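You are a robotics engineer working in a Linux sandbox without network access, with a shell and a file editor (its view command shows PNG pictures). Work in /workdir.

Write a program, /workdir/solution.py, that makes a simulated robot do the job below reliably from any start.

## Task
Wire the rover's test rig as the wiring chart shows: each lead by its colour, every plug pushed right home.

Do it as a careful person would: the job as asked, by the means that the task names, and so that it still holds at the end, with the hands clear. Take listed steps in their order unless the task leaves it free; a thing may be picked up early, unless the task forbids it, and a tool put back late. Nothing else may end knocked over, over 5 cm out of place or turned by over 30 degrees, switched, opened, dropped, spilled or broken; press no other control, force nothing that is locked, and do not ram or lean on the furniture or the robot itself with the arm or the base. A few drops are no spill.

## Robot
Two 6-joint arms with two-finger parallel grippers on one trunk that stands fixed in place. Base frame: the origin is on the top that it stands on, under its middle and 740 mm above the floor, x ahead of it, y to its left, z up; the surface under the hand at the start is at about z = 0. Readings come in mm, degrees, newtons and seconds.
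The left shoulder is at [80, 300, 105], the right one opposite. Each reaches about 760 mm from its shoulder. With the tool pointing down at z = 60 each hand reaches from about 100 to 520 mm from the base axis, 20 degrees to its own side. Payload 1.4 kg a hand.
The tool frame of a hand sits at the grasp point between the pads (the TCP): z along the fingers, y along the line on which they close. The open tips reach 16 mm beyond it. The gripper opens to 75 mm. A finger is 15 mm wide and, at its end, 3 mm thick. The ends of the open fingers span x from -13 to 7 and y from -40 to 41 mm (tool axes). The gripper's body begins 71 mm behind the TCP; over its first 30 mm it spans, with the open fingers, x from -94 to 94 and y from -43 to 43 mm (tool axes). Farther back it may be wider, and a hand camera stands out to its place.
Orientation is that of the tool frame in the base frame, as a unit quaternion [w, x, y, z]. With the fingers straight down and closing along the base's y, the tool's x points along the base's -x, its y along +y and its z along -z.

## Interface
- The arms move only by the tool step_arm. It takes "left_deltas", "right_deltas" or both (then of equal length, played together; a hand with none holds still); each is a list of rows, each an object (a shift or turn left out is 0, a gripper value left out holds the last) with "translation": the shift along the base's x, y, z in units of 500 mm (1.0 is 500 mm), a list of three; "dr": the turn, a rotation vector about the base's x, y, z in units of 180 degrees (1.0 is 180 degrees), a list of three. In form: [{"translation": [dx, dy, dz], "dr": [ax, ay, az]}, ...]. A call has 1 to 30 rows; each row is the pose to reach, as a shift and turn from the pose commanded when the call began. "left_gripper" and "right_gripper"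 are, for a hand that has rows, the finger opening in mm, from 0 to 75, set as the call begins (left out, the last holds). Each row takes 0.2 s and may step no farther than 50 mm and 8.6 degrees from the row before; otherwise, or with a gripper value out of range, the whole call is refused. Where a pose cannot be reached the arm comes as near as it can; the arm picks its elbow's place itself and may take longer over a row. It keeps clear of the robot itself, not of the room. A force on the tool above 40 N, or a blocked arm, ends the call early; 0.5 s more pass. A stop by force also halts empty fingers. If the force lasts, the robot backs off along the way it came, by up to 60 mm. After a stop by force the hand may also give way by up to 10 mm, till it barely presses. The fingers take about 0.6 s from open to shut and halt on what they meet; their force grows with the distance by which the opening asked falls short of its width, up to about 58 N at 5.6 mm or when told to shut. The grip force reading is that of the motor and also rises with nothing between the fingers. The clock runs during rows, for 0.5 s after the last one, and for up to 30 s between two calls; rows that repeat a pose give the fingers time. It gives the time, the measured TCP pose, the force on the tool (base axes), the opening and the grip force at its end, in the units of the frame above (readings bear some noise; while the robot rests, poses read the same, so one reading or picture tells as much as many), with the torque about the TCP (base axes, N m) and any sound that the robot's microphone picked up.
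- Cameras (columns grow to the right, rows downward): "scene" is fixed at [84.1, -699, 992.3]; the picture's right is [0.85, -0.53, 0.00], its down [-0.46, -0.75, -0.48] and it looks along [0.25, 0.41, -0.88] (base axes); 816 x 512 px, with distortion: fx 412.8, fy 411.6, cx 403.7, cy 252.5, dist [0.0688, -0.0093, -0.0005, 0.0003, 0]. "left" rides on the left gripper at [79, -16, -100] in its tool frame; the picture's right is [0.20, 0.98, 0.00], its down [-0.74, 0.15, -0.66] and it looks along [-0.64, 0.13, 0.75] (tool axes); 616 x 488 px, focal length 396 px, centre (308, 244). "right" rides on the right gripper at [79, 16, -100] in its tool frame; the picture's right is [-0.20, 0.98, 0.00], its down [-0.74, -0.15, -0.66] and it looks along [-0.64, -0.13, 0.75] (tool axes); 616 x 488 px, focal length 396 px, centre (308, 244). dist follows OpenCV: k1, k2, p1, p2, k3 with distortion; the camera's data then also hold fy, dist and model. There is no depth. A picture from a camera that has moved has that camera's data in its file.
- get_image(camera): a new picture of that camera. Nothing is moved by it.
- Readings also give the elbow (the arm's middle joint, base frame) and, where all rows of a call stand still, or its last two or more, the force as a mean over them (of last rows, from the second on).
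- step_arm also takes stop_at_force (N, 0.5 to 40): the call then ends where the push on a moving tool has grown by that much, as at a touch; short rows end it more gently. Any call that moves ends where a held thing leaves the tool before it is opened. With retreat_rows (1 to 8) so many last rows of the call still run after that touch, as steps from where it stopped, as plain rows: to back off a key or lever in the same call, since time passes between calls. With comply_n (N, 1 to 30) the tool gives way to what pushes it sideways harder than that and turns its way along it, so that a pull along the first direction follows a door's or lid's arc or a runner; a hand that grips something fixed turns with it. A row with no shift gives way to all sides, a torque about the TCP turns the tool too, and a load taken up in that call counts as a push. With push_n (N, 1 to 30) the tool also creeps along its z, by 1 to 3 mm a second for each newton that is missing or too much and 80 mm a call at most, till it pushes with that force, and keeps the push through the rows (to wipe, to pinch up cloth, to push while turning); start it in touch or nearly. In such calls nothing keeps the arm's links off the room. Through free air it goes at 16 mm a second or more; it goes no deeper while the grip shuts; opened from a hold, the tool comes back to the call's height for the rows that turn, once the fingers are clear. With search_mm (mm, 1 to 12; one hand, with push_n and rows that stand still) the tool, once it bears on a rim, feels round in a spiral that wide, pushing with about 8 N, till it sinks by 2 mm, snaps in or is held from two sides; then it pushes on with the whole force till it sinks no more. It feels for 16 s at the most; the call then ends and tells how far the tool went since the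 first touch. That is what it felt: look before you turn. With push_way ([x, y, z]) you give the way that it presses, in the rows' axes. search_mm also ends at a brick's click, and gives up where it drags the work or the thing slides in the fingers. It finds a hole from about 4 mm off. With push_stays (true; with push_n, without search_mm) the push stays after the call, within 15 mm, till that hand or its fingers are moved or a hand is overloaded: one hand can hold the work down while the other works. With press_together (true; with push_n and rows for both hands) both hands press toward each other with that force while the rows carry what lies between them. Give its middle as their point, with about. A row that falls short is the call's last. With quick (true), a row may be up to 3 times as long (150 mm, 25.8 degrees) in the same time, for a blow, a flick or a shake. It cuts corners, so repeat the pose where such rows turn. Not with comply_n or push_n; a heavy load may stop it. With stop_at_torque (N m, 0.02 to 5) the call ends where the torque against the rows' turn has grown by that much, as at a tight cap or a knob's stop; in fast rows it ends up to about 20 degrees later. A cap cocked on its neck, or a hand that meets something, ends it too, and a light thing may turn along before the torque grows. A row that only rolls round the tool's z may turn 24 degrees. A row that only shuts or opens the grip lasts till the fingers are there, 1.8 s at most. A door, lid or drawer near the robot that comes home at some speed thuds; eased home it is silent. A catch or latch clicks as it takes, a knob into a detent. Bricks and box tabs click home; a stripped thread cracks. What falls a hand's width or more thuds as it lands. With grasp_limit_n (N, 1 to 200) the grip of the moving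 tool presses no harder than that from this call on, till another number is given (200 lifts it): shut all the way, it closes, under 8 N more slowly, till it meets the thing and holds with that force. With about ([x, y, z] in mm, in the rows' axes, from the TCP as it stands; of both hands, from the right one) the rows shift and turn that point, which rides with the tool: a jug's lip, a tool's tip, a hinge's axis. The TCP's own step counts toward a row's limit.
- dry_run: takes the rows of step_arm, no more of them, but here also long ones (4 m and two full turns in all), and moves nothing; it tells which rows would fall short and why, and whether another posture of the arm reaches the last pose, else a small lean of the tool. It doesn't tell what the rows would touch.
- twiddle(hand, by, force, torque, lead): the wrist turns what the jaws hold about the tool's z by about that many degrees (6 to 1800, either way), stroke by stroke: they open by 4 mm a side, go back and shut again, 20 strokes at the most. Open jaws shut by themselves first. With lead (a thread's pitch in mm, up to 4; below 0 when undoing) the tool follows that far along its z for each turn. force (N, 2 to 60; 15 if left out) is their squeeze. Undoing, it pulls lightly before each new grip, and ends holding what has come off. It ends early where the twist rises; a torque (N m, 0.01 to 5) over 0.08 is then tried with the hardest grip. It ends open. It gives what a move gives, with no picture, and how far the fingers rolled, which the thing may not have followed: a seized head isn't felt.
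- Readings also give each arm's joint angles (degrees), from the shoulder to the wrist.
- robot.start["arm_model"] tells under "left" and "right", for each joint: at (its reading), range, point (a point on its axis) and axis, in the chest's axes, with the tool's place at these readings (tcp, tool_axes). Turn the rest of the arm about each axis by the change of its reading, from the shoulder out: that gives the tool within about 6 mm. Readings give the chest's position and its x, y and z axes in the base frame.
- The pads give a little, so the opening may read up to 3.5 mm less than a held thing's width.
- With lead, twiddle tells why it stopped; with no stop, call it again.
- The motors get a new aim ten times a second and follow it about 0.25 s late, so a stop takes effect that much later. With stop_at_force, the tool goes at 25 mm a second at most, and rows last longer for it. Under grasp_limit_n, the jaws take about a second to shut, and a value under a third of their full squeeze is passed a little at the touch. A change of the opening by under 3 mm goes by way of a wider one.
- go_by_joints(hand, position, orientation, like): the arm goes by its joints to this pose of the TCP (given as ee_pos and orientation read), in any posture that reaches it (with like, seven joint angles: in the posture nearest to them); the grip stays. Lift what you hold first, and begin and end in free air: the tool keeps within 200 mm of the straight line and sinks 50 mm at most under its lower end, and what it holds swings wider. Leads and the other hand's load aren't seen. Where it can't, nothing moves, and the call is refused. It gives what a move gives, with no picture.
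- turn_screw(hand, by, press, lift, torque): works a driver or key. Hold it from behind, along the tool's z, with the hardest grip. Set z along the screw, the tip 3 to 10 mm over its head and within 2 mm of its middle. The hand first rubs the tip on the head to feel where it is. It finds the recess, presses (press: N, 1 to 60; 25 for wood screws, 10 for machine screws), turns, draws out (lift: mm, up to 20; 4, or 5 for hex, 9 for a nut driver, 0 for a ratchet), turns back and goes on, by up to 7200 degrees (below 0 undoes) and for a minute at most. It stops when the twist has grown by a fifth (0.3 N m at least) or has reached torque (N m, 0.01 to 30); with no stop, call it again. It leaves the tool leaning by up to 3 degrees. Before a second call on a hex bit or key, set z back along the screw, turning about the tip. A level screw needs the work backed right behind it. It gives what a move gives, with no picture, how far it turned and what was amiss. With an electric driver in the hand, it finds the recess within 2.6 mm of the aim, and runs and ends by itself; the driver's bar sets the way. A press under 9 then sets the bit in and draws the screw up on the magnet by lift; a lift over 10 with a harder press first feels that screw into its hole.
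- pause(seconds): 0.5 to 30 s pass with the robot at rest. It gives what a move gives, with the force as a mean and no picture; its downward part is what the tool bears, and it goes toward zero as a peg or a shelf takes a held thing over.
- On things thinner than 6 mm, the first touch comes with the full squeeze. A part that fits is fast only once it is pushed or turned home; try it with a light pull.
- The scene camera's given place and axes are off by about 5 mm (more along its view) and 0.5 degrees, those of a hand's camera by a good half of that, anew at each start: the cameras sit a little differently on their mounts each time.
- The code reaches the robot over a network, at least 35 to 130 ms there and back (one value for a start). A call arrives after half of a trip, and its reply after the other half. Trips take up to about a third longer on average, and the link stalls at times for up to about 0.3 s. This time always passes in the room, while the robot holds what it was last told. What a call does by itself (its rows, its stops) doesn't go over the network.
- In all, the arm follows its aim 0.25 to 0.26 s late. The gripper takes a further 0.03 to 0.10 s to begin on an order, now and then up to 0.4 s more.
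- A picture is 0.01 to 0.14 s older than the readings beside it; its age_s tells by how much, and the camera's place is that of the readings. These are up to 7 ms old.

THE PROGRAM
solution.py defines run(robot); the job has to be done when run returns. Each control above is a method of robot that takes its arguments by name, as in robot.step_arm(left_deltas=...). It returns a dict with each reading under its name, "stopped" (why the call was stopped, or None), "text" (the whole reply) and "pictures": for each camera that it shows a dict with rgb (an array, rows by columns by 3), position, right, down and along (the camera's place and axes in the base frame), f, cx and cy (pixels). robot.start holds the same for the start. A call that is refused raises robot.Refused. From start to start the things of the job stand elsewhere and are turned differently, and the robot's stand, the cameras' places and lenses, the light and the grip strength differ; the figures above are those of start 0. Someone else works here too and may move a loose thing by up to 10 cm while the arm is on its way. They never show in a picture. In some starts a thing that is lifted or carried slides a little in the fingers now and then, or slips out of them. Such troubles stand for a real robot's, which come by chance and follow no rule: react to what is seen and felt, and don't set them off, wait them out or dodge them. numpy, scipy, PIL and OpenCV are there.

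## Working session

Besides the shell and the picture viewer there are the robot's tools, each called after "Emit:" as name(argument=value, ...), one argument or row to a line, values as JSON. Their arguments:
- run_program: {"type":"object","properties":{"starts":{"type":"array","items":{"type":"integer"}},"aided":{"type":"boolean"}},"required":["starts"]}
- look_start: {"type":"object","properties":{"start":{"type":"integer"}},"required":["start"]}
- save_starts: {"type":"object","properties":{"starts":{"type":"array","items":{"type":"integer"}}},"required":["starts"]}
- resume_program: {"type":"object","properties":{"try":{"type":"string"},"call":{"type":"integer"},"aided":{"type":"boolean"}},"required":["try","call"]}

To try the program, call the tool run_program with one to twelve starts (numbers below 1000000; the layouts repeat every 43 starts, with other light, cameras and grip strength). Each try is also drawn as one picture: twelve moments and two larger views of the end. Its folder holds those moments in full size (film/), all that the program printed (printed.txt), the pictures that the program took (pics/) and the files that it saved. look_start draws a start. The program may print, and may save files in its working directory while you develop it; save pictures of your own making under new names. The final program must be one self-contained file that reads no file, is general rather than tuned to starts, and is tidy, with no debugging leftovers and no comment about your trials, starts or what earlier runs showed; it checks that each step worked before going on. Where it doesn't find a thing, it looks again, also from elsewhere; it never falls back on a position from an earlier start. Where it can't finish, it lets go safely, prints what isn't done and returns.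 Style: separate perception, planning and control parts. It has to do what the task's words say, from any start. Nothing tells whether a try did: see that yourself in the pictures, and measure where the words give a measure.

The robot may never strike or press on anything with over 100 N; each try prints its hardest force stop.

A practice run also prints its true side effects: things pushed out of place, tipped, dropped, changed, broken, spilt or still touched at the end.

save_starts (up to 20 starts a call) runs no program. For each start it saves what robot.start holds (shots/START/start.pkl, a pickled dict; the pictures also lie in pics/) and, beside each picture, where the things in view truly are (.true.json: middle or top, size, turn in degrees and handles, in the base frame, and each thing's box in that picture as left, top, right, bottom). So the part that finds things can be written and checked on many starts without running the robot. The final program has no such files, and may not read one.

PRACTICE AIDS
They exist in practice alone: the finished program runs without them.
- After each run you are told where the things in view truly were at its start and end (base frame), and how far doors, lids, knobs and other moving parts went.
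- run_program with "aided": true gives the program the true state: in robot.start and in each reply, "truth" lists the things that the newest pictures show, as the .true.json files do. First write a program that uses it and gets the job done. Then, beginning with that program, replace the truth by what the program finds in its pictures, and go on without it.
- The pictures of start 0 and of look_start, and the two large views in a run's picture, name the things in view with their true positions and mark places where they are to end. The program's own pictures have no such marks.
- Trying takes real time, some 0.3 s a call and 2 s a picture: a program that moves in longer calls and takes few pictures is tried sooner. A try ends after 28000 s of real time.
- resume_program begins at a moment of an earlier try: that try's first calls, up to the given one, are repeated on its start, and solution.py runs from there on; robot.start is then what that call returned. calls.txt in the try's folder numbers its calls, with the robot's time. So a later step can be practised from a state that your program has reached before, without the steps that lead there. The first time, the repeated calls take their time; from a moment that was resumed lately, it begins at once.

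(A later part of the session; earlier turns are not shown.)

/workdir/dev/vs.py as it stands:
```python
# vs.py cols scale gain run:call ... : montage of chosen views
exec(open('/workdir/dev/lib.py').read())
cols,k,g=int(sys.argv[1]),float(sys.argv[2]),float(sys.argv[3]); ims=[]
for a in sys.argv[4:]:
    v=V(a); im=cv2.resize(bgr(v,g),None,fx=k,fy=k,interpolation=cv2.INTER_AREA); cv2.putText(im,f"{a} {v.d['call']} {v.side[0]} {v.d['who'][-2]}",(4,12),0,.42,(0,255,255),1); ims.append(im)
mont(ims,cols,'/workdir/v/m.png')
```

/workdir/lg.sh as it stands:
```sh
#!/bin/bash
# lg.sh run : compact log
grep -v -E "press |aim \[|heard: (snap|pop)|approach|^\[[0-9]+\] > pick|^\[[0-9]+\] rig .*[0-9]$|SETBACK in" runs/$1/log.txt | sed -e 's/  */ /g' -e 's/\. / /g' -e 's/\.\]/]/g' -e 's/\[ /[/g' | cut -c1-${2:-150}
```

View /workdir/v/m.png

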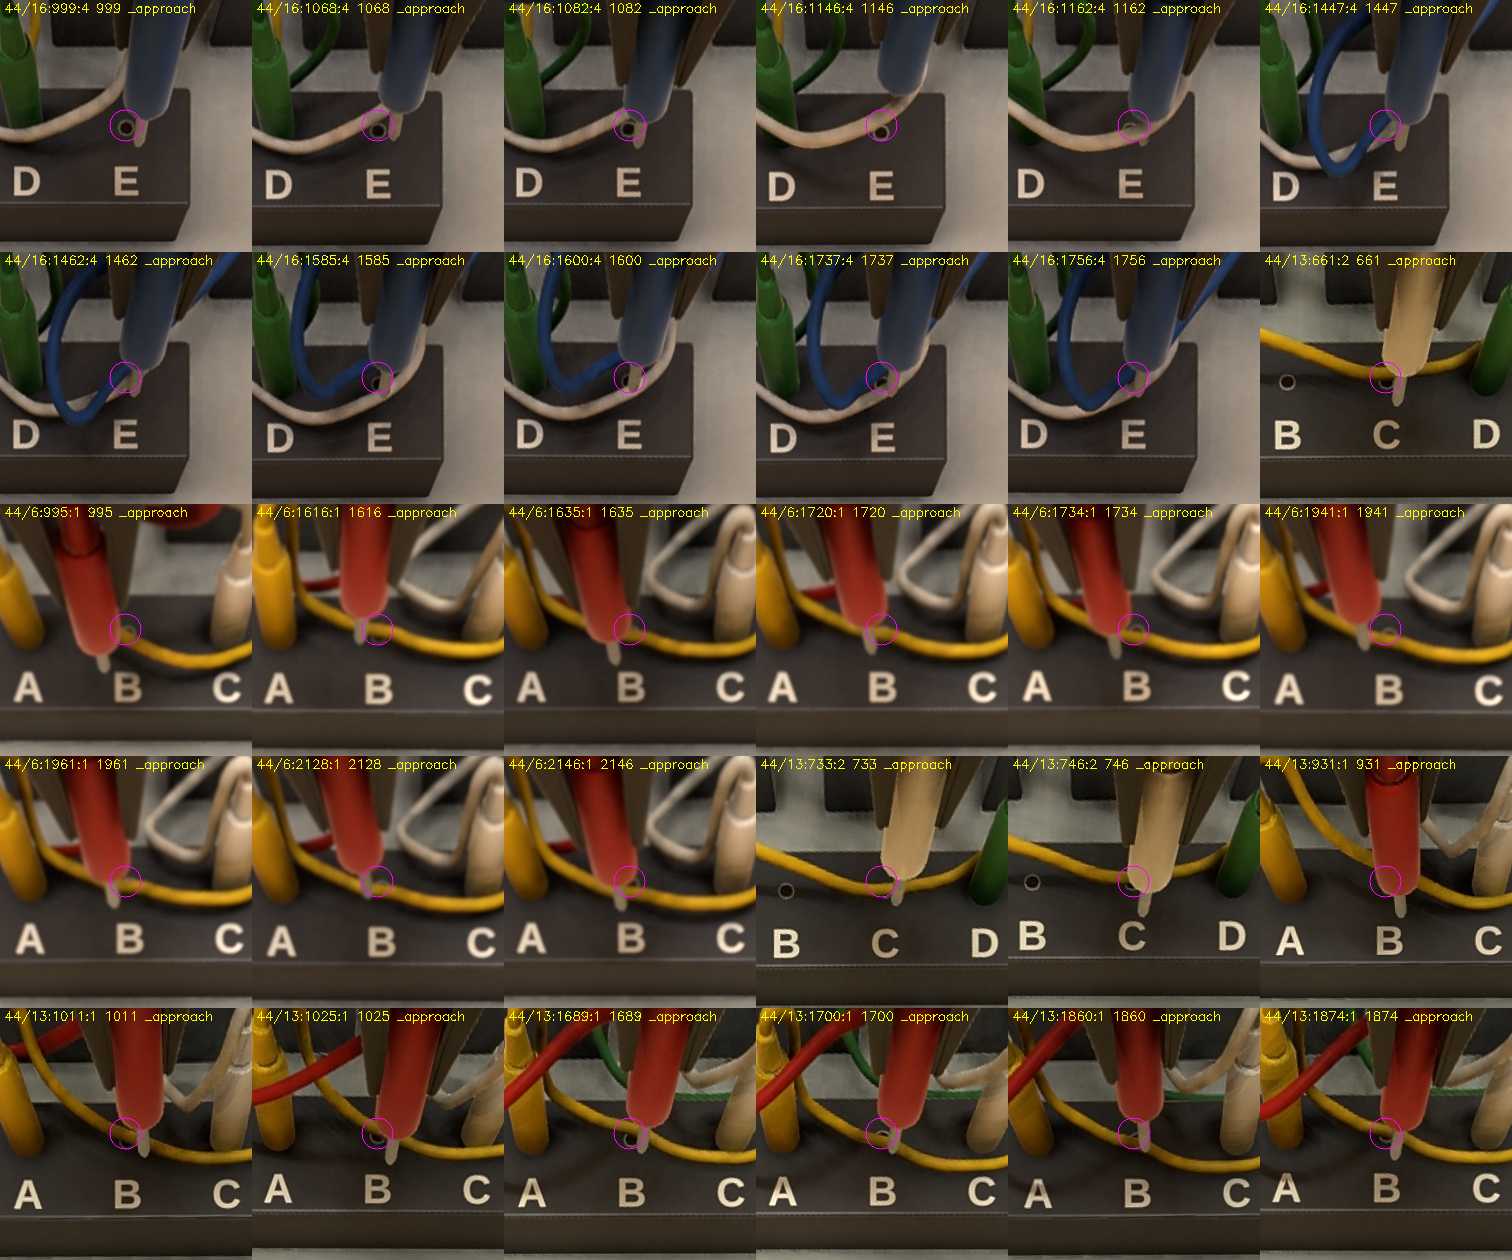

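```bash
cd /workdir && OMP_NUM_THREADS=1 python3 dev/vs.py 4 0.62 1.2 44/1:{4,6,9,12,15,18,21,24,27,30,33,36}; ./lg.sh 044_start37 190 | head -150
```

```text
[23] chart [531 -206.1 1 ] -90 {'red': (1, 5), 'green': (3, 6), 'blue': (4, 9), 'yellow': (0, 7), 'white': (2, 8)}
[42] search [red[170 -602 4] rig[322 -258] y-179 d-0 s0.96 red[467 -596 4] rig[444 13] y1 d-0 s0.96]
[42] search [green[301 -707 2] rig[473 -184] y-177 d-0 s0.87 green[599 -692 0] rig[588 92] y-1 d3 s0.60]
[42] search [blue[376 155 1] rig[-273 254] y-172 d-1 s0.91 blue[669 204 -0] rig[-191 539] y8 d0 s0.79]
[42] search [yellow[434 135 4] rig[-230 297] y0 d0 s0.92 yellow[449 133 -10] rig[-222 310] y180 d-4 s0.49]
[42] search [white[518 226 2] rig[-276 412] y20 d0 s0.83 white[233 200 1] rig[-374 144] y175 d-0 s0.75]
[42] search [yellow[434 135 4] rig[-230 297] y0 d0 s0.92 yellow[449 133 -10] rig[-222 310] y180 d-4 s0.49]
[44] ** Trying again: the yellow plug lies out of reach t81 w147 c25
[55] search [yellow[141 124 2] rig[-346 27] y-179 d-0 s0.93 yellow[425 129 5] rig[-229 286] y0 d-0 s0.89]
[68] < pick [yellow[144 124 4] rig[-344 30] y-178 d1 s0.91 G(left t7 toward)] 1s
[68] > lay_down left yellow[144 124 4] rig[-344 30] y-178 d1 s0.91 G(left t7 toward) yellow[116 -16 6] rig[-230 -55] y-160 d-0 s0.00
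[73] search [yellow[116 -16 6] rig[-230 -55] y-160 d-0 s0.00 yellow[381 108 5] rig[-229 237] y25 d0 s0.00]
[83] < pick [yellow[388 105 9] rig[-222 242] y27 d-1 s0.85 G(right t28 away)] 2s
[83] > lay_out right L(A end [-282 14] land [-337 73]) 335
[86] swivel S([-150 -41 0] y25 a-63 t30)
[98] ! stopped stopped in row 3 (right hand): the held thing left the tool; the commanded pose is now the measured one
[100] grip 0.1 29.9 at [160.7 -84.3 28.2]
[100] ** Trying again: the yellow plug slipped out of the fingers t181 w280 c35
[107] search [yellow[144 97 5] rig[-321 19] y41 d-0 s0.91]
[121] < pick [yellow[143 94 11] rig[-318 17] y40 d-0 s0.93 G(right t7 away)] 2s
[121] > lay_down right yellow[143 94 11] rig[-318 17] y40 d-0 s0.93 G(right t7 away) yellow[200 123 6] rig[-320 80] y40 d-0 s0.00
[126] search [yellow[200 123 6] rig[-320 80] y40 d-0 s0.00 yellow[-29 -58 5] rig[-255 -205] y-142 d0 s0.00]
[140] < pick [yellow[204 127 8] rig[-322 86] y41 d-1 s0.86 G(right t28 away)] 1s
[140] > lay_out right L(A end [-282 14] land [-337 73]) 335
[143] swivel S([-150 -41 0] y25 a-63 t30)
[166] sits True slant 0.2 s 11.4 x 7.9 y 0.4 sc 0.89
[199] PUSH True yellow A slant 0.5 s 11.9 x 7.8 y 0.4 sc 0.89 t328 w493 c46
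[202] gap A yellow 1.0 true y0.0
[203] > push_again right yellow 0
[225] gap A yellow -0.75 true y0.0
[226] < push_again -0.75 2s
[229] search [yellow[173 73 5] rig[-283 39] y129 d1 s0.97]
[241] < pick [yellow[173 77 5] rig[-287 41] y129 d-1 s0.85 G(right t22 away)] 2s
[241] swivel S([-150 -41 0] y26 a-69 t30)
[268] sits True slant 18.2 s 13.0 x 10.7 y 0.2 sc 0.93
[299] PUSH True yellow TILT SENSOR slant 18.8 s 13.6 x 10.4 y 0.2 sc 0.93 t477 w776 c59
[302] gap TILT SENSOR yellow -0.25 true y0.0 y0.0
[303] search [green[301 -707 2] rig[472 -193] y-177 d-0 s0.87 green[599 -692 0] rig[592 81] y-1 d3 s0.60]
[314] < pick [green[305 -700 7] rig[468 -187] y-176 d0 s0.74 G(right t0 away)] 2s
[314] > lay_down right green[305 -700 7] rig[468 -187] y-176 d0 s0.74 G(right t0 away) green[276 -649 6] rig[410 -190] y-120 d-0 s0.00
[319] search [green[276 -649 6] rig[410 -190] y-120 d-0 s0.00 green[599 -692 0] rig[592 81] y-1 d3 s0.60]
[330] < pick [green[273 -645 6] rig[405 -191] y-138 d-1 s0.52 G(right t28 away)] 1s
[330] > lay_out right L(RANGE SENSOR end [-268 26] land [-340 65]) 335
[333] swivel S([-135 -41 0] y26 a-63 t30)
[353] sits True slant 14.9 s 19.4 x 8.5 y 0.1 sc 0.90
[383] PUSH True green RANGE SENSOR slant 15.0 s 19.4 x 8.7 y 0.1 sc 0.89 t611 w1049 c70
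[386] gap RANGE SENSOR green -0.75 true y0.0 y0.0 g0.0
[389] search [green[172 49 5] rig[-262 27] y96 d6 s0.85]
[403] < pick [green[168 48 9] rig[-263 23] y98 d4 s0.80 G(right t22 away)] 2s
[403] swivel S([-120 -41 0] y26 a-64 t30)
[423] ! stopped stopped in row 3 (right hand): the held thing left the tool; the commanded pose is now the measured one
[425] grip 0.0 9.2 at [168.6 -107.3 33.2]
[425] ** Trying again: the green plug slipped out of the fingers t674 w1186 c75
[448] search [green[136 -220 2] rig[-39 -124] y172 d-1 s0.91]
[448] > rearrange green[136 -220 2] rig[-39 -124] y172 d-1 s0.91 6
[450] ** Trying again: the right arm was stopped: out of reach t724 w1240 c81
[472] search [green[133 -220 3] rig[-40 -125] y172 d2 s0.91]
[472] > lay_out_anew green 6
[472] > unplug right green 6
[488] < unplug green[1 0 10] rig[-295 -143] y0 d-78 s1.00 1s
[488] > lay_out right L(RANGE SENSOR end [-275 103] land [-329 163]) 255
[524] PUSH True green RANGE SENSOR slant 10.5 s 13.5 x 2.9 y 0.2 sc 0.67 t853 w1493 c88
[527] gap RANGE SENSOR green -0.5 true y0.0 y0.0 g0.0
[531] search [green[314 34 11] rig[-183 151] y9 d8 s0.80]
[531] > rearrange green[314 34 11] rig[-183 151] y9 d8 s0.80 6
[531] > lay_out_anew green 6
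[531] > unplug right green 6
[549] < unplug green[1 0 10] rig[-295 -142] y0 d-78 s1.00 1s
[549] > lay_out right L(D end [242 43] land [289 107]) 255
[582] PUSH True green D slant 11.1 s 14.2 x 1.6 y 0.3 sc 0.51 t942 w1669 c93
[585] gap D green 0.0 true y0.0 y0.0 g0.0
[588] search [green[396 -333 6] rig[181 58] y10 d14 s0.87]
[588] > rearrange green[396 -333 6] rig[181 58] y10 d14 s0.87 3
[588] > lay_out_anew green 3
[588] > unplug right green 3
[606] < unplug green[1 0 10] rig[-296 -142] y0 d-78 s1.00 1s
[606] > lay_out right L(RANGE SENSOR end [-252 180] land [-285 249]) 255
[626] ** Trying again: the green plug sits badly in the fingers t1010 w1789 c99
[628] > put_down right L(RANGE SENSOR end [-251 180] land [-284 249])
[637] search [green[288 76 -1] rig[-232 148] y-101 d0 s0.86 green[297 42 3] rig[-198 141] y42 d0 s0.82]
[651] < pick [green[292 48 8] rig[-204 139] y43 d-0 s0.63 G(right t28 away)] 1s
[651] > lay_out right L(RANGE SENSOR end [-252 179] land [-285 248]) 335
[654] swivel S([-120 -41 0] y27 a-62 t30)
[681] sits True slant 12.2 s 15.2 x 9.1 y 0.2 sc 0.88
[710] PUSH True green RANGE SENSOR slant 12.5 s 15.5 x 8.9 y 0.2 sc 0.85 t1140 w2048 c107
[713] gap RANGE SENSOR green -0.25 true y0.0 y0.0 g0.0
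[714] search [white[518 226 2] rig[-259 422] y20 d0 s0.83 white[233 200 1] rig[-366 157] y175 d-0 s0.75]
[729] < pick [white[236 211 5] rig[-375 164] y169 d-2 s0.92 G(left t7 toward)] 2s
[729] > lay_down left white[236 211 5] rig[-375 164] y169 d-2 s0.92 G(left t7 toward) white[186 123 6] rig[-320 80] y140 d-0 s0.00
[734] search [white[186 123 6] rig[-320 80] y140 d-0 s0.00 white[465 209 3] rig[-269 367] y17 d1 s0.00]
[747] < pick [white[178 132 8] rig[-332 77] y153 d-1 s0.98 G(right t28 away)] 3s
[747] > lay_out right L(LIGHT STRIP end [264 13] land [339 48]) 335
[750] swivel S([120 -41 0] y27 a-63 t30)
[777] sits True slant 16.8 s 13.8 x 11.9 y 0.5 sc 0.89
[811] PUSH True white LIGHT STRIP slant 17.4 s 14.3 x 11.6 y 0.4 sc 0.94 t1300 w2327 c117
[814] gap LIGHT STRIP white -0.25 true y0.0 y0.0 w0.0 g0.0
[817] search [white[397 -428 11] rig[266 16] y-51 d18 s0.98]
[832] < pick [white[395 -427 13] rig[265 15] y-51 d18 s0.98 G(right t14 away)] 1s
[832] swivel S([120 -41 0] y27 a-58 t30)
[855] ! stopped stopped in row 3 (right hand): the held thing left the tool; the commanded pose is now the measured one
[857] grip 0.0 3.9 at [285.5 -328.6 36.9]
[857] ** Trying again: the white plug slipped out of the fingers t1366 w2442 c121
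[872] search [white[202 -367 7] rig[124 -130] y-90 d14 s0.96]
[881] < pick [white[202 -371 3] rig[128 -132] y-98 d-1 s0.99 G(right t28 away)] 1s
[881] swivel S([120 -41 0] y27 a-63 t30)
[902] sits True slant 12.5 s 12.5 x 10.4 y 0.4 sc 0.90
[944] PUSH True white C slant 13.0 s 13.2 x 10.0 y 0.2 sc 0.96 t1495 w2676 c133
[947] gap C white -0.5 true y0.0 y0.0 w1.0 w0.0 g0.0
[948] search [red[170 -602 4] rig[317 -266] y-179 d-0 s0.96 red[467 -596 4] rig[448 1] y1 d-0 s0.96]
[959] grip 9.0 53.2 at [471.3 -591.9 18.1]
[959] ** Trying again: the fingers did not close on the red plug alone t1518 w2706 c135
[968] search [red[176 -604 5] rig[323 -261] y-177 d0 s0.96 red[474 -592 4] rig[448 10] y1 d0 s0.94]
[982] < pick [red[175 -600 9] rig[318 -260] y-177 d0 s0.86 G(right t22 away)] 1s
[982] > lay_out right L(LEFT MOTOR end [-323 -5] land [-400 21]) 335
[986] swivel S([-135 -41 0] y27 a-68 t30)
[1013] sits True slant 14.1 s 13.2 x 9.6 y 0.2 sc 0.91
[1041] PUSH True red LEFT MOTOR slant 14.8 s 14.3 x 8.8 y 0.1 sc 0.88 t1646 w2934 c141
[1044] gap LEFT MOTOR red -0.5 true y0.0 y0.0 r0.0 w1.0 w0.0 g0.0
[1048] search [red[59 48 21] rig[-311 -68] y-60 d42 s0.61]
[1048] > rearrange red[59 48 21] rig[-311 -68] y-60 d42 s0.61 5
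[1048] > lay_out_anew red 5
[1048] > unplug right red 5
[1065] < unplug red[1 0 10] rig[-295 -141] y0 d-78 s1.00 1s
[1065] > lay_out right L(LEFT MOTOR end [-318 179] land [-351 248]) 255
[1066] ! stopped stopped in row 16 (right hand): the arm was blocked; the commanded pose is now the measured one
[1067] ** Trying again: the right arm was stopped: stopped in row 16 (right hand): the arm was blocked; the commanded pose is now the measured one t1693 w3011 c144
[1069] > put_down right L(LEFT MOTOR end [-318 179] land [-351 248])
[1078] search [red[217 120 4] rig[-224 231] y-80 d-0 s0.96 red[292 151 1] rig[-199 308] y151 d-2 s0.93]
[1093] < pick [red[216 120 6] rig[-225 230] y-80 d-0 s0.82 G(left t7 away)] 1s
[1093] > lay_down left red[216 120 6] rig[-225 230] y-80 d-0 s0.82 G(left t7 away) red[-92 43 6] rig[-365 -55] y-160 d-0 s0.00
[1095] ** Trying again: the left arm was stopped: out of reach t1741 w3080 c149
[1103] search [red[260 131 -1] rig[-204 270] y-69 d2 s0.85]
[1115] < pick [red[255 126 0] rig[-204 264] y-70 d2 s0.70 G(left t7 away)] 1s
[1115] > lay_down left red[255 126 0] rig[-204 264] y-70 d2 s0.70 G(left t7 away) red[201 115 6] rig[-230 215] y20 d-0 s0.00
[1120] search [red[201 115 6] rig[-230 215] y20 d-0 s0.00]
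[1123] ** Trying again: the red plug lies out of reach t1798 w3141 c154
[1126] search [red[204 116 -3] rig[-229 218] y-42 d1 s0.84]
[1141] < pick [red[196 122 8] rig[-239 216] y-42 d-0 s0.96 G(right t14 toward)] 1s
[1141] > lay_down right red[196 122 8] rig[-239 216] y-42 d-0 s0.96 G(right t14 toward) red[-224 -10 6] rig[-410 -190] y-160 d-0 s0.00
[1143] ** Trying again: the right arm was stopped: out of reach t1839 w3197 c160
[1204] search [red[-19 186 5] rig[-427 93] y0 d-0 s0.94]
[1215] < pick [red[-22 181 0] rig[-425 88] y3 d-1 s0.94 G(left t-9 toward)] 1s
[1215] > lay_down left red[-22 181 0] rig[-425 88] y3 d-1 s0.94 G(left t-9 toward) red[-74 -118 6] rig[-230 -145] y-40 d-0 s0.00
[1217] ** Trying again: the left arm was stopped: out of reach t1979 w3349 c170
[1218] ! heard: thud
[1220] search [blue[376 155 1] rig[-148 375] y-172 d-1 s0.91 blue[669 204 -0] rig[4 630] y8 d0 s0.79]
[1222] ** Trying again: the left arm was stopped: out of reach t1987 w3358 c171
[1346] search []
[1346] ** Trying again: the blue lead was not found t2144 w3596 c214
[1346] ** Not done, since dev cap Still to be wired: blue, green, red t2144 w3596 c214
```

View /workdir/v/m.png

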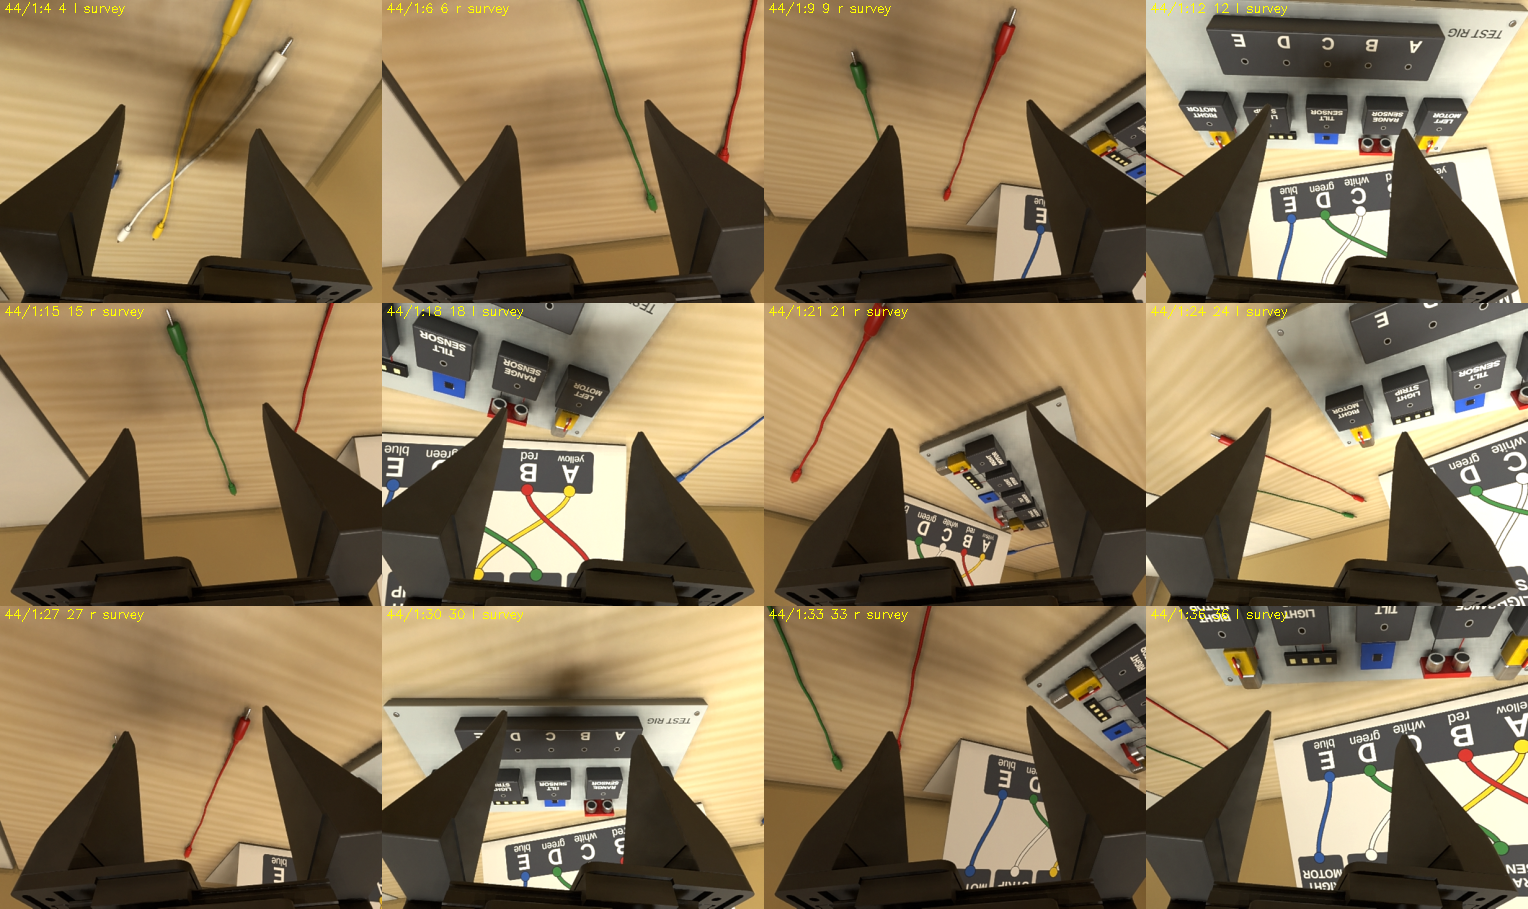

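```bash
cd /workdir && ./lg.sh 044_start15 170 | awk -F'[][]' '$2>=520' | grep -v "push_again" | cut -c1-190| tail -n 62; echo; echo ==== 22; ./lg.sh 044_start22 170 | awk -F'[][]' '$2>=700' | grep -v "push_again" | head -80
```

```text
[800] < pick [blue[224 649 11] rig[-450 160] y-176 d-1 s0.91 G(left t7 toward)] 1s
[800] > lay_down left blue[224 649 11] rig[-450 160] y-176 d-1 s0.91 G(left t7 toward) blue[213 458 6] rig[-275 80] y-140 d-0 s0.00
[805] search [blue[213 458 6] rig[-275 80] y-140 d-0 s0.00 blue[440 641 4] rig[-363 358] y39 d0 s0.00]
[820] < pick [blue[436 647 12] rig[-370 356] y45 d0 s0.81 G(left t28 away)] 1s
[820] > lay_out left L(E end [280 26] land [333 88]) 335
[823] swivel S([150 -41 0] y21 a-62 t30)
[845] sits True slant 1.8 s 12.4 x 7.3 y 0.0 sc 0.86
[878] PUSH True blue E slant 2.1 s 10.5 x 8.4 y -0.2 sc 0.81 t1412 w2683 c117
[881] gap E blue 0.75 true y0.0 y0.0 r0.0 r0.0 w0.0 w0.0 g4.0 g0.0 b0.0
[884] search [blue[329 -94 10] rig[281 -15] y-38 d18 s0.80]
[900] < pick [blue[328 -92 12] rig[279 -15] y-39 d17 s0.80 G(left t22 away)] 1s
[900] swivel S([135 -41 0] y21 a-51 t30)
[921] sits True slant 11.1 s 17.4 x 5.6 y 0.0 sc 0.82
[961] PUSH True blue RIGHT MOTOR slant 11.1 s 17.2 x 6.0 y -0.0 sc 0.86 t1533 w2942 c123
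[964] gap RIGHT MOTOR blue -0.25 true y0.0 y0.0 r0.0 r0.0 w0.0 w0.0 g0.0 b0.0 b0.0
[973] AUDIT {0: 1.0, 7: 0.0, 3: 0.25, 6: 3.25, 8: 1.25, 2: 0.5, 5: 0.25, 1: -0.75, 4: 0.25, 9: 0.0} true y0.0 y0.0 r0.0 r0.0 w0.0 w0.0 g4.0 g0.0 b0.0 b0.0 t1549 w2972 c12
[992] gap A yellow -0.5 true y0.0 y0.0 r0.0 r0.0 w0.0 w0.0 g4.0 g0.0 b0.0
[1011] gap TILT SENSOR yellow -0.25 true y0.0 y0.0 r0.0 r0.0 w0.0 w0.0 g4.0 g0.0 b0.0
[1029] gap D green -0.5 true y0.0 y0.0 r0.0 r0.0 w0.0 w0.0 g4.0 g0.0 b0.0 b0.0
[1049] gap RANGE SENSOR green 2.0 true y0.0 y0.0 r0.0 r0.0 w0.0 w0.0 g3.0 g0.0 b0.0
[1066] gap LIGHT STRIP white -0.25 true y0.0 y0.0 r0.0 r0.0 w0.0 w0.0 g3.0 g0.0 b0.0 b0.0
[1089] gap C white -0.25 true y0.0 y0.0 r0.0 r0.0 w0.0 w0.0 g3.0 g0.0 b0.0 b0.0
[1107] gap LEFT MOTOR red -0.75 true y0.0 y0.0 r0.0 r0.0 w0.0 w0.0 g3.0 g0.0 b0.0
[1129] gap B red -0.5 true y0.0 y0.0 r0.0 r0.0 w0.0 w0.0 g3.0 g0.0 b0.0 b0.0
[1146] gap E blue 0.0 true y0.0 y0.0 r0.0 r0.0 w0.0 w0.0 g3.0 g0.0 b0.0 b0.0
[1165] gap RIGHT MOTOR blue -0.75 true y0.0 y0.0 r0.0 r0.0 w0.0 w0.0 g0.0 b0.0 b0.0
[1174] AUDIT {0: 0.25, 7: 0.25, 3: 0.25, 6: 3.5, 8: 1.5, 2: 0.5, 5: 0.0, 1: 1.5, 4: 0.25, 9: 0.0} true y0.0 y0.0 r0.0 r0.0 w0.0 w0.0 g3.0 g0.0 b0.0 b0.0 t1856 w3739 c145
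[1174] > reseat green 6
[1174] > unplug left green 6
[1190] < unplug green[1 0 10] rig[73 -285] y0 d-78 s1.00 1s
[1190] > sweep 90
[1202] swept 90
[1250] ** Trying again: the green plug sits badly in the fingers t1961 w3966 c152
[1252] > put_down left L(D end [244 26] land [296 87])
[1262] search [green[331 10 8] rig[184 25] y-179 d-3 s0.76]
[1262] > rearrange green[331 10 8] rig[184 25] y-179 d-3 s0.76 3
[1262] > lay_out_anew green 3
[1262] > unplug left green 3
[1280] < unplug green[1 0 10] rig[73 -285] y0 d-78 s1.00 1s
[1280] > lay_out left L(D end [241 -49] land [311 -7]) 255
[1316] PUSH True green D slant 11.0 s 15.5 x 2.6 y -0.0 sc 0.69 t2074 w4142 c159
[1319] gap D green -0.5 true y0.0 y0.0 r0.0 r0.0 w0.0 w0.0 g0.0 b0.0 b0.0
[1332] search [green[212 46 5] rig[107 -72] y131 d6 s0.92]
[1332] > rearrange green[212 46 5] rig[107 -72] y131 d6 s0.92 3
[1345] < pick [green[207 44 10] rig[108 -75] y126 d19 s0.51 G(right t7 away)] 2s
[1345] > lay_down right green[207 44 10] rig[108 -75] y126 d19 s0.51 G(right t7 away) green[246 -71 6] rig[229 -80] y-62 d-0 s0.00
[1357] search [green[233 33 7] rig[128 -54] y-41 d9 s0.90]
[1357] > rearrange green[233 33 7] rig[128 -54] y-41 d9 s0.90 3
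[1357] > lay_out_anew green 3
[1357] > unplug left green 3
[1377] < unplug green[1 0 10] rig[76 -283] y0 d-78 s1.00 1s
[1377] > lay_out left L(D end [245 27] land [296 89]) 255
[1395] ** Trying again: the green plug sits badly in the fingers t2218 w4355 c173
[1397] > put_down left L(D end [244 28] land [296 89])
[1468] search []
[1468] ** Trying again: the green lead was not found t2362 w4669 c188
[1500] search [green[311 -13 -3] rig[199 1] y-23 d2 s0.79 green[44 81 -2] rig[14 -214] y-77 d1 s0.71]
[1502] ** Trying again: the green plug is not where it was seen t2427 w4777 c197
[1540] search [green[388 297 17] rig[-64 185] y41 d-3 s0.66]
[1554] < pick [green[413 286 20] rig[-44 205] y117 d1 s0.49 G(left t0 away)] 2s
[1554] > lay_down left green[413 286 20] rig[-44 205] y117 d1 s0.49 G(left t0 away) green[356 463 6] rig[-230 215] y60 d-0 s0.00
[1559] ** Not done, since dev cap Still to be wired: green t2537 w4949 c209

==== 22
[700] PUSH True white C slant 11.8 s 12.5 x 2.8 y 0.1 sc 0.69 t1023 w2277 c101
[703] gap C white 3.75 true y0.0 y0.0 w0.0 w3.0 g0.0 g0.0
[718] ! stopped stopped in row 3 (right hand): the force on the tool passed its limit at 40 N (the readings are from after the stop); the commanded pose is now the measur
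[723] gap C white 3.5 true y0.0 y0.0 w0.0 w2.0 g0.0 g0.0
[724] search [red[335 -548 5] rig[382 35] y-175 d0 s0.96 red[627 -521 6] rig[343 325] y4 d0 s0.79]
[738] < pick [red[338 -544 9] rig[378 37] y-175 d0 s0.96 G(right t7 toward)] 1s
[738] > lay_down right red[338 -544 9] rig[378 37] y-175 d0 s0.96 G(right t7 toward) red[246 -528 6] rig[365 -55] y180 d-0 s0.00
[743] search [red[246 -528 6] rig[365 -55] y180 d-0 s0.00 red[538 -523 6] rig[348 236] y1 d0 s0.00]
[757] < pick [red[539 -530 7] rig[356 238] y-2 d-0 s0.89 G(right t28 away)] 1s
[757] > lay_out right L(LEFT MOTOR end [-324 -4] land [-401 23]) 335
[760] swivel S([-150 -41 0] y-2 a-62 t30)
[782] sits True slant 11.5 s 13.7 x 8.9 y 0.1 sc 0.91
[809] PUSH True red LEFT MOTOR slant 11.6 s 13.5 x 9.3 y 0.2 sc 0.89 t1176 w2557 c110
[812] gap LEFT MOTOR red -0.25 true y0.0 y0.0 r0.0 w0.0 w3.0 g0.0 g0.0
[816] search [red[302 154 9] rig[-319 -27] y82 d18 s0.98]
[831] < pick [red[310 150 7] rig[-315 -19] y83 d20 s0.76 G(right t22 away)] 1s
[831] swivel S([-135 -41 0] y-2 a-48 t30)
[850] sits True slant 11.2 s 14.7 x 2.8 y 0.1 sc 0.76
[890] PUSH True red B slant 11.4 s 14.6 x 3.0 y 0.1 sc 0.76 t1292 w2827 c117
[893] gap B red 1.75 true y0.0 y0.0 r4.0 r0.0 w0.0 w3.0 g0.0 g0.0
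[916] gap B red 1.75 true y0.0 y0.0 r3.0 r0.0 w0.0 w3.0 g0.0 g0.0
[917] search [blue[304 200 1] rig[-365 -27] y-179 d-1 s0.88 blue[595 214 2] rig[-391 262] y1 d0 s0.82]
[932] < pick [blue[298 204 2] rig[-368 -33] y-179 d0 s0.92 G(left t0 toward)] 1s
[932] > lay_down left blue[298 204 2] rig[-368 -33] y-179 d0 s0.92 G(left t0 toward) blue[138 118 6] rig[-275 -190] y160 d-0 s0.00
[937] search [blue[138 118 6] rig[-275 -190] y160 d-0 s0.00 blue[424 178 3] rig[-347 93] y12 d1 s0.00]
[950] < pick [blue[140 118 4] rig[-276 -188] y161 d2 s0.56 G(right t28 away)] 1s
[950] > lay_out right L(E end [278 41] land [326 105]) 335
[953] swivel S([170 10 0] y88 a-60 t30)
[974] sits True slant 11.6 s 17.2 x 5.2 y -0.1 sc 0.85
[1002] PUSH True blue E slant 11.4 s 16.5 x 6.1 y 0.0 sc 0.74 t1460 w3172 c127
[1005] gap E blue -0.25 true y0.0 y0.0 r3.0 r0.0 w0.0 w3.0 g0.0 g0.0 b0.0
[1008] search [blue[313 -424 19] rig[258 7] y-63 d57 s0.65]
[1021] < pick [blue[312 -422 6] rig[257 7] y-53 d1 s0.82 G(right t28 away)] 1s
[1021] swivel S([170 -20 0] y73 a-61 t30)
[1042] sits True slant 6.0 s 15.3 x 6.4 y 0.1 sc 0.81
[1071] PUSH True blue RIGHT MOTOR slant 6.7 s 14.9 x 6.7 y 0.1 sc 0.82 t1554 w3379 c135
[1074] gap RIGHT MOTOR blue 0.0 true y0.0 y0.0 r0.0 w0.0 w3.0 g0.0 g0.0 b0.0 b0.0
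[1085] AUDIT {0: -0.25, 7: 0.25, 6: 0.25, 3: 0.5, 8: 0.5, 2: 4.0, 5: 0.25, 1: 1.75, 4: 0.0, 9: 0.0} true y0.0 y0.0 r3.0 r0.0 w0.0 w3.0 g0.0 g0.0 b0.0 b0.0 t1572 w3404 c13
[1103] gap A yellow -0.25 true y0.0 y0.0 r3.0 r0.0 w0.0 w3.0 g0.0 g0.0 b0.0 b0.0
[1124] gap TILT SENSOR yellow -0.25 true y0.0 y0.0 r0.0 w0.0 w3.0 g0.0 g0.0 b0.0 b0.0
[1149] gap RANGE SENSOR green -1.25 true y0.0 y0.0 r0.0 w0.0 w3.0 g0.0 g0.0 b0.0 b0.0
[1171] gap D green -0.5 true y0.0 y0.0 r3.0 r0.0 w0.0 w3.0 g0.0 g0.0 b0.0 b0.0
[1187] gap LIGHT STRIP white -1.0 true y0.0 y0.0 r0.0 w0.0 w3.0 g0.0 g0.0 b0.0 b0.0
[1201] ! stopped stopped in row 3 (right hand): the force on the tool passed its limit at 40 N (the readings are from after the stop); the commanded pose is now the measu
[1206] gap C white 3.5 true y0.0 y0.0 r3.0 r0.0 w0.0 w2.0 g0.0 g0.0 b0.0 b0.0
[1222] gap LEFT MOTOR red -0.5 true y0.0 y0.0 r0.0 w0.0 w3.0 g0.0 g0.0 b0.0 b0.0
[1239] gap B red 2.75 true y0.0 y0.0 r3.0 r0.0 w0.0 w3.0 g0.0 g0.0 b0.0 b0.0
[1257] gap E blue 0.0 true y0.0 y0.0 r3.0 r0.0 w0.0 w3.0 g0.0 g0.0 b0.0 b0.0
[1274] gap RIGHT MOTOR blue -1.25 true y0.0 y0.0 r0.0 w0.0 w3.0 g0.0 g0.0 b0.0 b0.0
[1285] AUDIT {0: 0.25, 7: 0.25, 6: 0.0, 3: 0.0, 8: 0.5, 2: 4.0, 5: 0.0, 1: 2.0, 4: 0.0, 9: 0.0} true y0.0 y0.0 r3.0 r0.0 w0.0 w3.0 g0.0 g0.0 b0.0 b0.0 t1857 w3908 c153
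[1285] > reseat white 2
[1285] > unplug right white 2
[1297] < unplug white[1 0 10] rig[-152 -322] y0 d-78 s1.00 1s
[1297] > sweep 30
[1310] swept 30
[1323] ** Trying again: the white plug sits badly in the fingers t1907 w4015 c158
[1325] > put_down right L(LIGHT STRIP end [264 12] land [338 46])
[1334] (not registered)
[1336] (not registered)
[1340] search [white[369 -394 23] rig[188 132] y44 d36 s0.76]
[1352] grip 0.0 50.6 at [367.4 -399.4 57.4]
[1352] ** Trying again: the fingers did not close on the white plug alone t1972 w4161 c171
[1365] (not registered)
[1367] (not registered)
[1378] (not registered)
[1378] search []
[1378] > lay_out_anew white 8
[1378] > unplug right white 8
[1381] (not registered)
[1381] ** Trying again: socket LIGHT STRIP could not be made out t2047 w4296 c194
[1391] search [white[171 -525 5] rig[244 -120] y-100 d15 s0.73]
[1393] ** Trying again: the white plug is not where it was seen t2066 w4334 c199
[1413] search []
[1413] > lay_out_anew white 8
[1413] > unplug right white 8
[1427] < unplug white[1 0 10] rig[-285 -281] y0 d-78 s1.00 1s
[1427] > lay_out right L(LIGHT STRIP end [260 1] land [336 30]) 255
[1462] PUSH True white LIGHT STRIP slant 11.2 s 17.0 x 1.5 y 0.3 sc 0.62 t2181 w4566 c212
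[1465] gap LIGHT STRIP white -0.75 true y0.0 y0.0 r3.0 r0.0 w0.0 g0.0 g0.0
[1468] search [white[313 -480 27] rig[200 22] y-43 d61 s0.64]
```

```bash
cd /workdir && ./lg.sh 044_start19 170 | awk -F'[][]' '$2>=620' | grep -v "push_again" | head -110; cat dev/rigmv.py; python3 dev/rigmv.py 044
```

```text
[624] sits True slant 12.0 s 12.8 x 11.7 y 0.7 sc 0.72
[657] ! stopped stopped in row 3 (right hand): the force on the tool passed its limit at 40 N (the readings are from after the stop); the commanded pose is now the measur
[659] PUSH True white C slant 12.1 s 13.1 x 11.7 y 0.6 sc 0.94 t983 w1940 c96
[662] gap C white 3.0 true y0.0 y0.0 w0.0 w3.0 g0.0 g0.0
[684] gap C white 5.5 true y0.0 y0.0 w0.0 w4.0 g0.0 g0.0
[685] > reseat white 2
[685] > unplug right white 2
[697] < unplug white[1 0 10] rig[-78 -283] y0 d-78 s1.00 1s
[697] > sweep 90
[714] swept 90
[792] PUSH True white C slant 12.6 s 13.2 x 1.5 y -0.2 sc 0.60 t1166 w2505 c106
[795] gap C white 5.0 true y0.0 y0.0 w0.0 w2.0 g0.0 g0.0
[816] gap C white 5.0 true y0.0 y0.0 w0.0 w4.0 g0.0 g0.0
[817] > reseat white 2
[817] > unplug right white 2
[828] < unplug white[1 0 10] rig[-78 -283] y0 d-78 s1.00 1s
[828] > sweep -90
[844] swept -90
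[885] ! stopped stopped in row 2 (right hand): the force on the tool passed its limit at 40 N (the readings are from after the stop); the commanded pose is now the measur
[888] PUSH True white C slant 11.7 s 14.2 x 1.1 y -0.2 sc 0.70 t1297 w2914 c113
[891] gap C white None true y0.0 y0.0 w0.0 g1.0 g0.0
[892] search [red[157 -566 5] rig[419 30] y-158 d0 s0.93 red[434 -459 1] rig[237 264] y21 d0 s0.89]
[903] grip 3.9 46.2 at [431.6 -446.5 8.1]
[903] ** Trying again: the fingers did not close on the red plug alone t1321 w3000 c114
[911] ! heard: thud
[912] search [red[159 -565 5] rig[418 30] y-158 d0 s0.93 red[438 -460 7] rig[236 268] y19 d-1 s0.56]
[926] < pick [red[159 -561 9] rig[414 30] y-158 d-1 s0.87 G(right t28 away)] 1s
[926] > lay_out right L(LEFT MOTOR end [-331 15] land [-405 50]) 335
[929] swivel S([-150 -41 0] y-17 a-63 t30)
[950] (not registered)
[950] sits True slant 40.6 s 8.9 x 3.8 y -1.1 sc 0.40
[952] (not registered)
[952] ** Trying again: the red plug sits badly in the fingers t1406 w3158 c121
[954] > put_down right L(LEFT MOTOR end [-331 15] land [-405 50])
[963] search [red[371 106 4] rig[-325 7] y72 d0 s0.96 red[366 161 4] rig[-373 -19] y-1 d-0 s0.92]
[974] < pick [red[373 110 10] rig[-328 7] y73 d-1 s0.76 G(right t28 away)] 1s
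[974] > lay_out right L(LEFT MOTOR end [-335 29] land [-407 69]) 335
[977] ** Trying again: the red plug slipped out of the fingers t1459 w3221 c128
[978] ! heard: thud
[985] search [red[421 111 3] rig[-348 51] y93 d-2 s0.95 red[514 74 3] rig[-350 152] y133 d-0 s0.93]
[988] ** Trying again: the red plug lies out of reach t1478 w3244 c131
[993] search [red[420 113 2] rig[-350 50] y92 d-0 s0.97 red[514 76 2] rig[-352 151] y135 d-1 s0.93]
[996] ** Trying again: the red plug lies out of reach t1496 w3264 c133
[1001] search [red[419 113 5] rig[-350 49] y91 d0 s0.97 red[514 76 3] rig[-352 151] y134 d-1 s0.93]
[1016] < pick [red[511 80 10] rig[-355 146] y134 d1 s0.96 G(left t22 toward)] 1s
[1016] > lay_down left red[511 80 10] rig[-355 146] y134 d1 s0.96 G(left t22 toward) red[194 77 6] rig[-230 -145] y140 d-0 s0.00
[1021] search [red[194 77 6] rig[-230 -145] y140 d-0 s0.00 red[419 113 5] rig[-350 49] y91 d0 s0.97]
[1033] < pick [red[189 84 7] rig[-234 -152] y95 d-1 s0.76 G(right t28 away)] 1s
[1033] > lay_out right L(LEFT MOTOR end [-307 -35] land [-386 -24]) 335
[1036] swivel S([-150 -41 0] y-23 a-63 t30)
[1056] sits True slant 13.1 s 13.5 x 8.3 y 0.0 sc 0.84
[1095] PUSH True red LEFT MOTOR slant 13.6 s 13.7 x 8.2 y 0.1 sc 0.80 t1643 w3569 c141
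[1098] gap LEFT MOTOR red -0.5 true y0.0 y0.0 r0.0 w1.0 g2.0 g0.0
[1102] search [red[359 57 5] rig[-274 16] y65 d6 s0.96]
[1114] < pick [red[361 56 6] rig[-274 18] y69 d0 s0.84 G(right t28 away)] 1s
[1114] swivel S([-150 -41 0] y-23 a-62 t30)
[1136] (not registered)
[1136] sits True slant 11.8 s 16.9 x 7.9 y 0.1 sc 0.79
[1163] PUSH True red B slant 11.2 s 15.0 x 9.7 y 0.4 sc 0.85 t1741 w3740 c149
[1166] gap B red -0.75 true y0.0 y0.0 r0.0 r0.0 w1.0 g2.0 g0.0
[1167] search [blue[285 300 1] rig[-470 -144] y173 d-0 s0.94 blue[581 262 1] rig[-548 143] y-7 d1 s0.84]
[1182] < pick [blue[284 295 8] rig[-465 -143] y173 d0 s0.93 G(left t7 toward)] 1s
[1182] > lay_down left blue[284 295 8] rig[-465 -143] y173 d0 s0.93 G(left t7 toward) blue[151 95 6] rig[-230 -190] y160 d-0 s0.00
[1187] search [blue[151 95 6] rig[-230 -190] y160 d-0 s0.00 blue[423 201 3] rig[-432 21] y21 d1 s0.00]
[1201] < pick [blue[150 99 5] rig[-233 -193] y161 d0 s0.69 G(right t28 away)] 1s
[1201] > lay_out right L(RIGHT MOTOR end [339 47] land [407 94]) 335
[1205] swivel S([170 10 0] y68 a-62 t30)
[1229] sits True slant 16.4 s 16.0 x 10.0 y 0.1 sc 0.72
[1258] PUSH True blue RIGHT MOTOR slant 18.3 s 17.7 x 8.7 y -0.1 sc 0.58 t1887 w3938 c157
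[1261] gap RIGHT MOTOR blue -0.75 true y0.0 y0.0 r0.0 r0.0 w1.0 g2.0 g0.0 b0.0
[1264] search [blue[199 -530 5] rig[329 94] y-76 d8 s0.90]
[1274] < pick [blue[198 -531 7] rig[330 93] y-77 d-1 s0.87 G(right t28 away)] 1s
[1274] swivel S([170 10 0] y68 a-63 t30)
[1298] sits True slant 12.4 s 11.8 x 9.4 y 0.2 sc 0.67
[1327] PUSH True blue E slant 14.0 s 13.1 x 8.7 y -0.0 sc 0.74 t1982 w4111 c163
[1330] (not registered)
[1330] gap E blue None true y0.0 y0.0 r0.0 r0.0 w1.0 g2.0 g0.0 b0.0 b0.0
[1339] AUDIT {0: 0.25, 7: 0.0, 6: 0.0, 3: 1.0, 8: 1.5, 2: 2.0, 5: 0.0, 1: 0.0, 9: 0.0, 4: 0.0} true y0.0 y0.0 r0.0 r0.0 w1.0 g2.0 g0.0 b0.0 b0.0 t1999 w4134 c168
[1355] gap A yellow 0.0 true y0.0 y0.0 r0.0 r0.0 w1.0 g2.0 g0.0 b0.0 b0.0
[1375] gap TILT SENSOR yellow None true y0.0 y0.0 r0.0 r0.0 w1.0 g2.0 g0.0 b0.0 b0.0
[1394] gap RANGE SENSOR green -0.75 true y0.0 y0.0 r0.0 r0.0 w1.0 g2.0 g0.0 b0.0 b0.0
[1418] gap D green -0.75 true y0.0 y0.0 r0.0 r0.0 w1.0 g0.0 g0.0 b0.0 b0.0
[1436] gap LIGHT STRIP white 0.0 true y0.0 y0.0 r0.0 r0.0 w0.0 g0.0 g0.0 b0.0 b0.0
[1448] grip 0.1 25.2 at [239 -190.6 55 ]
[1448] ** Trying again: the white plug has left socket C t2151 w4432 c177
[1465] search [white[166 -387 19] rig[209 9] y65 d49 s0.83]
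[1480] < pick [white[170 -389 11] rig[210 13] y77 d16 s0.74 G(right t7 away)] 3s
[1480] swivel S([-0 -28 18.5] y-23 a-61 t30)
[1500] sits False slant 44.7 s 21.2 x 11.6 y -0.1 sc 0.29
[1500] swivel S([-0 -28 18.5] y-23 a-45 t30)
[1519] sits False slant 50.7 s 5.7 x 10.8 y -1.5 sc 0.28
[1519] swivel S([170 35 0] y82 a-45 t21)
[1538] sits False slant 37.8 s 23.0 x 7.3 y 0.2 sc 0.26
[1538] ** Trying again: the white plug sits badly in the fingers t2289 w4769 c188
[1540] > put_down right L(LIGHT STRIP end [228 127] land [275 192])
[1549] search [white[243 -434 13] rig[223 98] y-36 d35 s0.64]
[1551] ** Trying again: the white plug lies out of reach t2314 w4793 c192
[1557] search [white[244 -434 13] rig[223 99] y-35 d37 s0.61]
[1559] ** Trying again: the white plug lies out of reach t2330 w4807 c195
[1565] search [white[244 -435 14] rig[224 99] y-36 d37 s0.60]
[1565] > lay_out_anew white 8
[1565] > unplug right white 8
[1583] < unplug white[1 0 10] rig[-85 -292] y0 d-78 s1.00 1s
[1583] > lay_out right L(LIGHT STRIP end [241 198] land [268 268]) 255
[1588] (not registered)
[1590] (not registered)
[1592] (not registered)
[1594] (not registered)
[1594] ** Trying again: socket LIGHT STRIP could not be made out t2391 w4901 c207
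[1596] > put_down right L(LIGHT STRIP end [241 198] land [268 268])
import glob,pickle,sys,numpy as np
for run in sorted(glob.glob('/workdir/runs/%s_start*'%sys.argv[1])):
    last=None; out=[]; lc=0
    for f in sorted(glob.glob(run+'/views/*.pkl')):
        d=pickle.load(open(f,'rb')); T=next((t for t in d['truth'] if t['name']=='test rig'),None)
        if T is None: continue
        p=np.r_[T['centre'][:2],T['yaw']]
        if last is not None and np.abs((p-last)*[1,1,2.5]).max()>=5: out.append(f"{lc}-{d['call']}({d['who'][-2]}) {(p-last).astype(int).tolist()}")
        last=p; lc=d['call']
    print(run[-7:],'; '.join(out))
_start1 
start12 
start13 
start15 
start16 
start17 132-154(il) [-9, 2, 1]
start19 910-912(view_of) [-14, -39, -5]; 1567-1588(il) [77, 24, 27]
start22 1321-1334(find_rig_again) [-30, -27, -12]; 1338-1340(view_of) [12, -66, 14]; 1344-1357(find_rig_again) [-4, 3, -2]; 1357-1359(view_of) [-8, -20, 3]
start26 152-179(il) [-10, 1, 2]; 647-678(il) [-24, 2, 8]; 1150-1153(push_again) [-5, 0, -2]
_start3 539-565(il) [-21, -6, -7]
start37 1051-1075(find_rig_again) [-83, 12, 13]
_start6 
```

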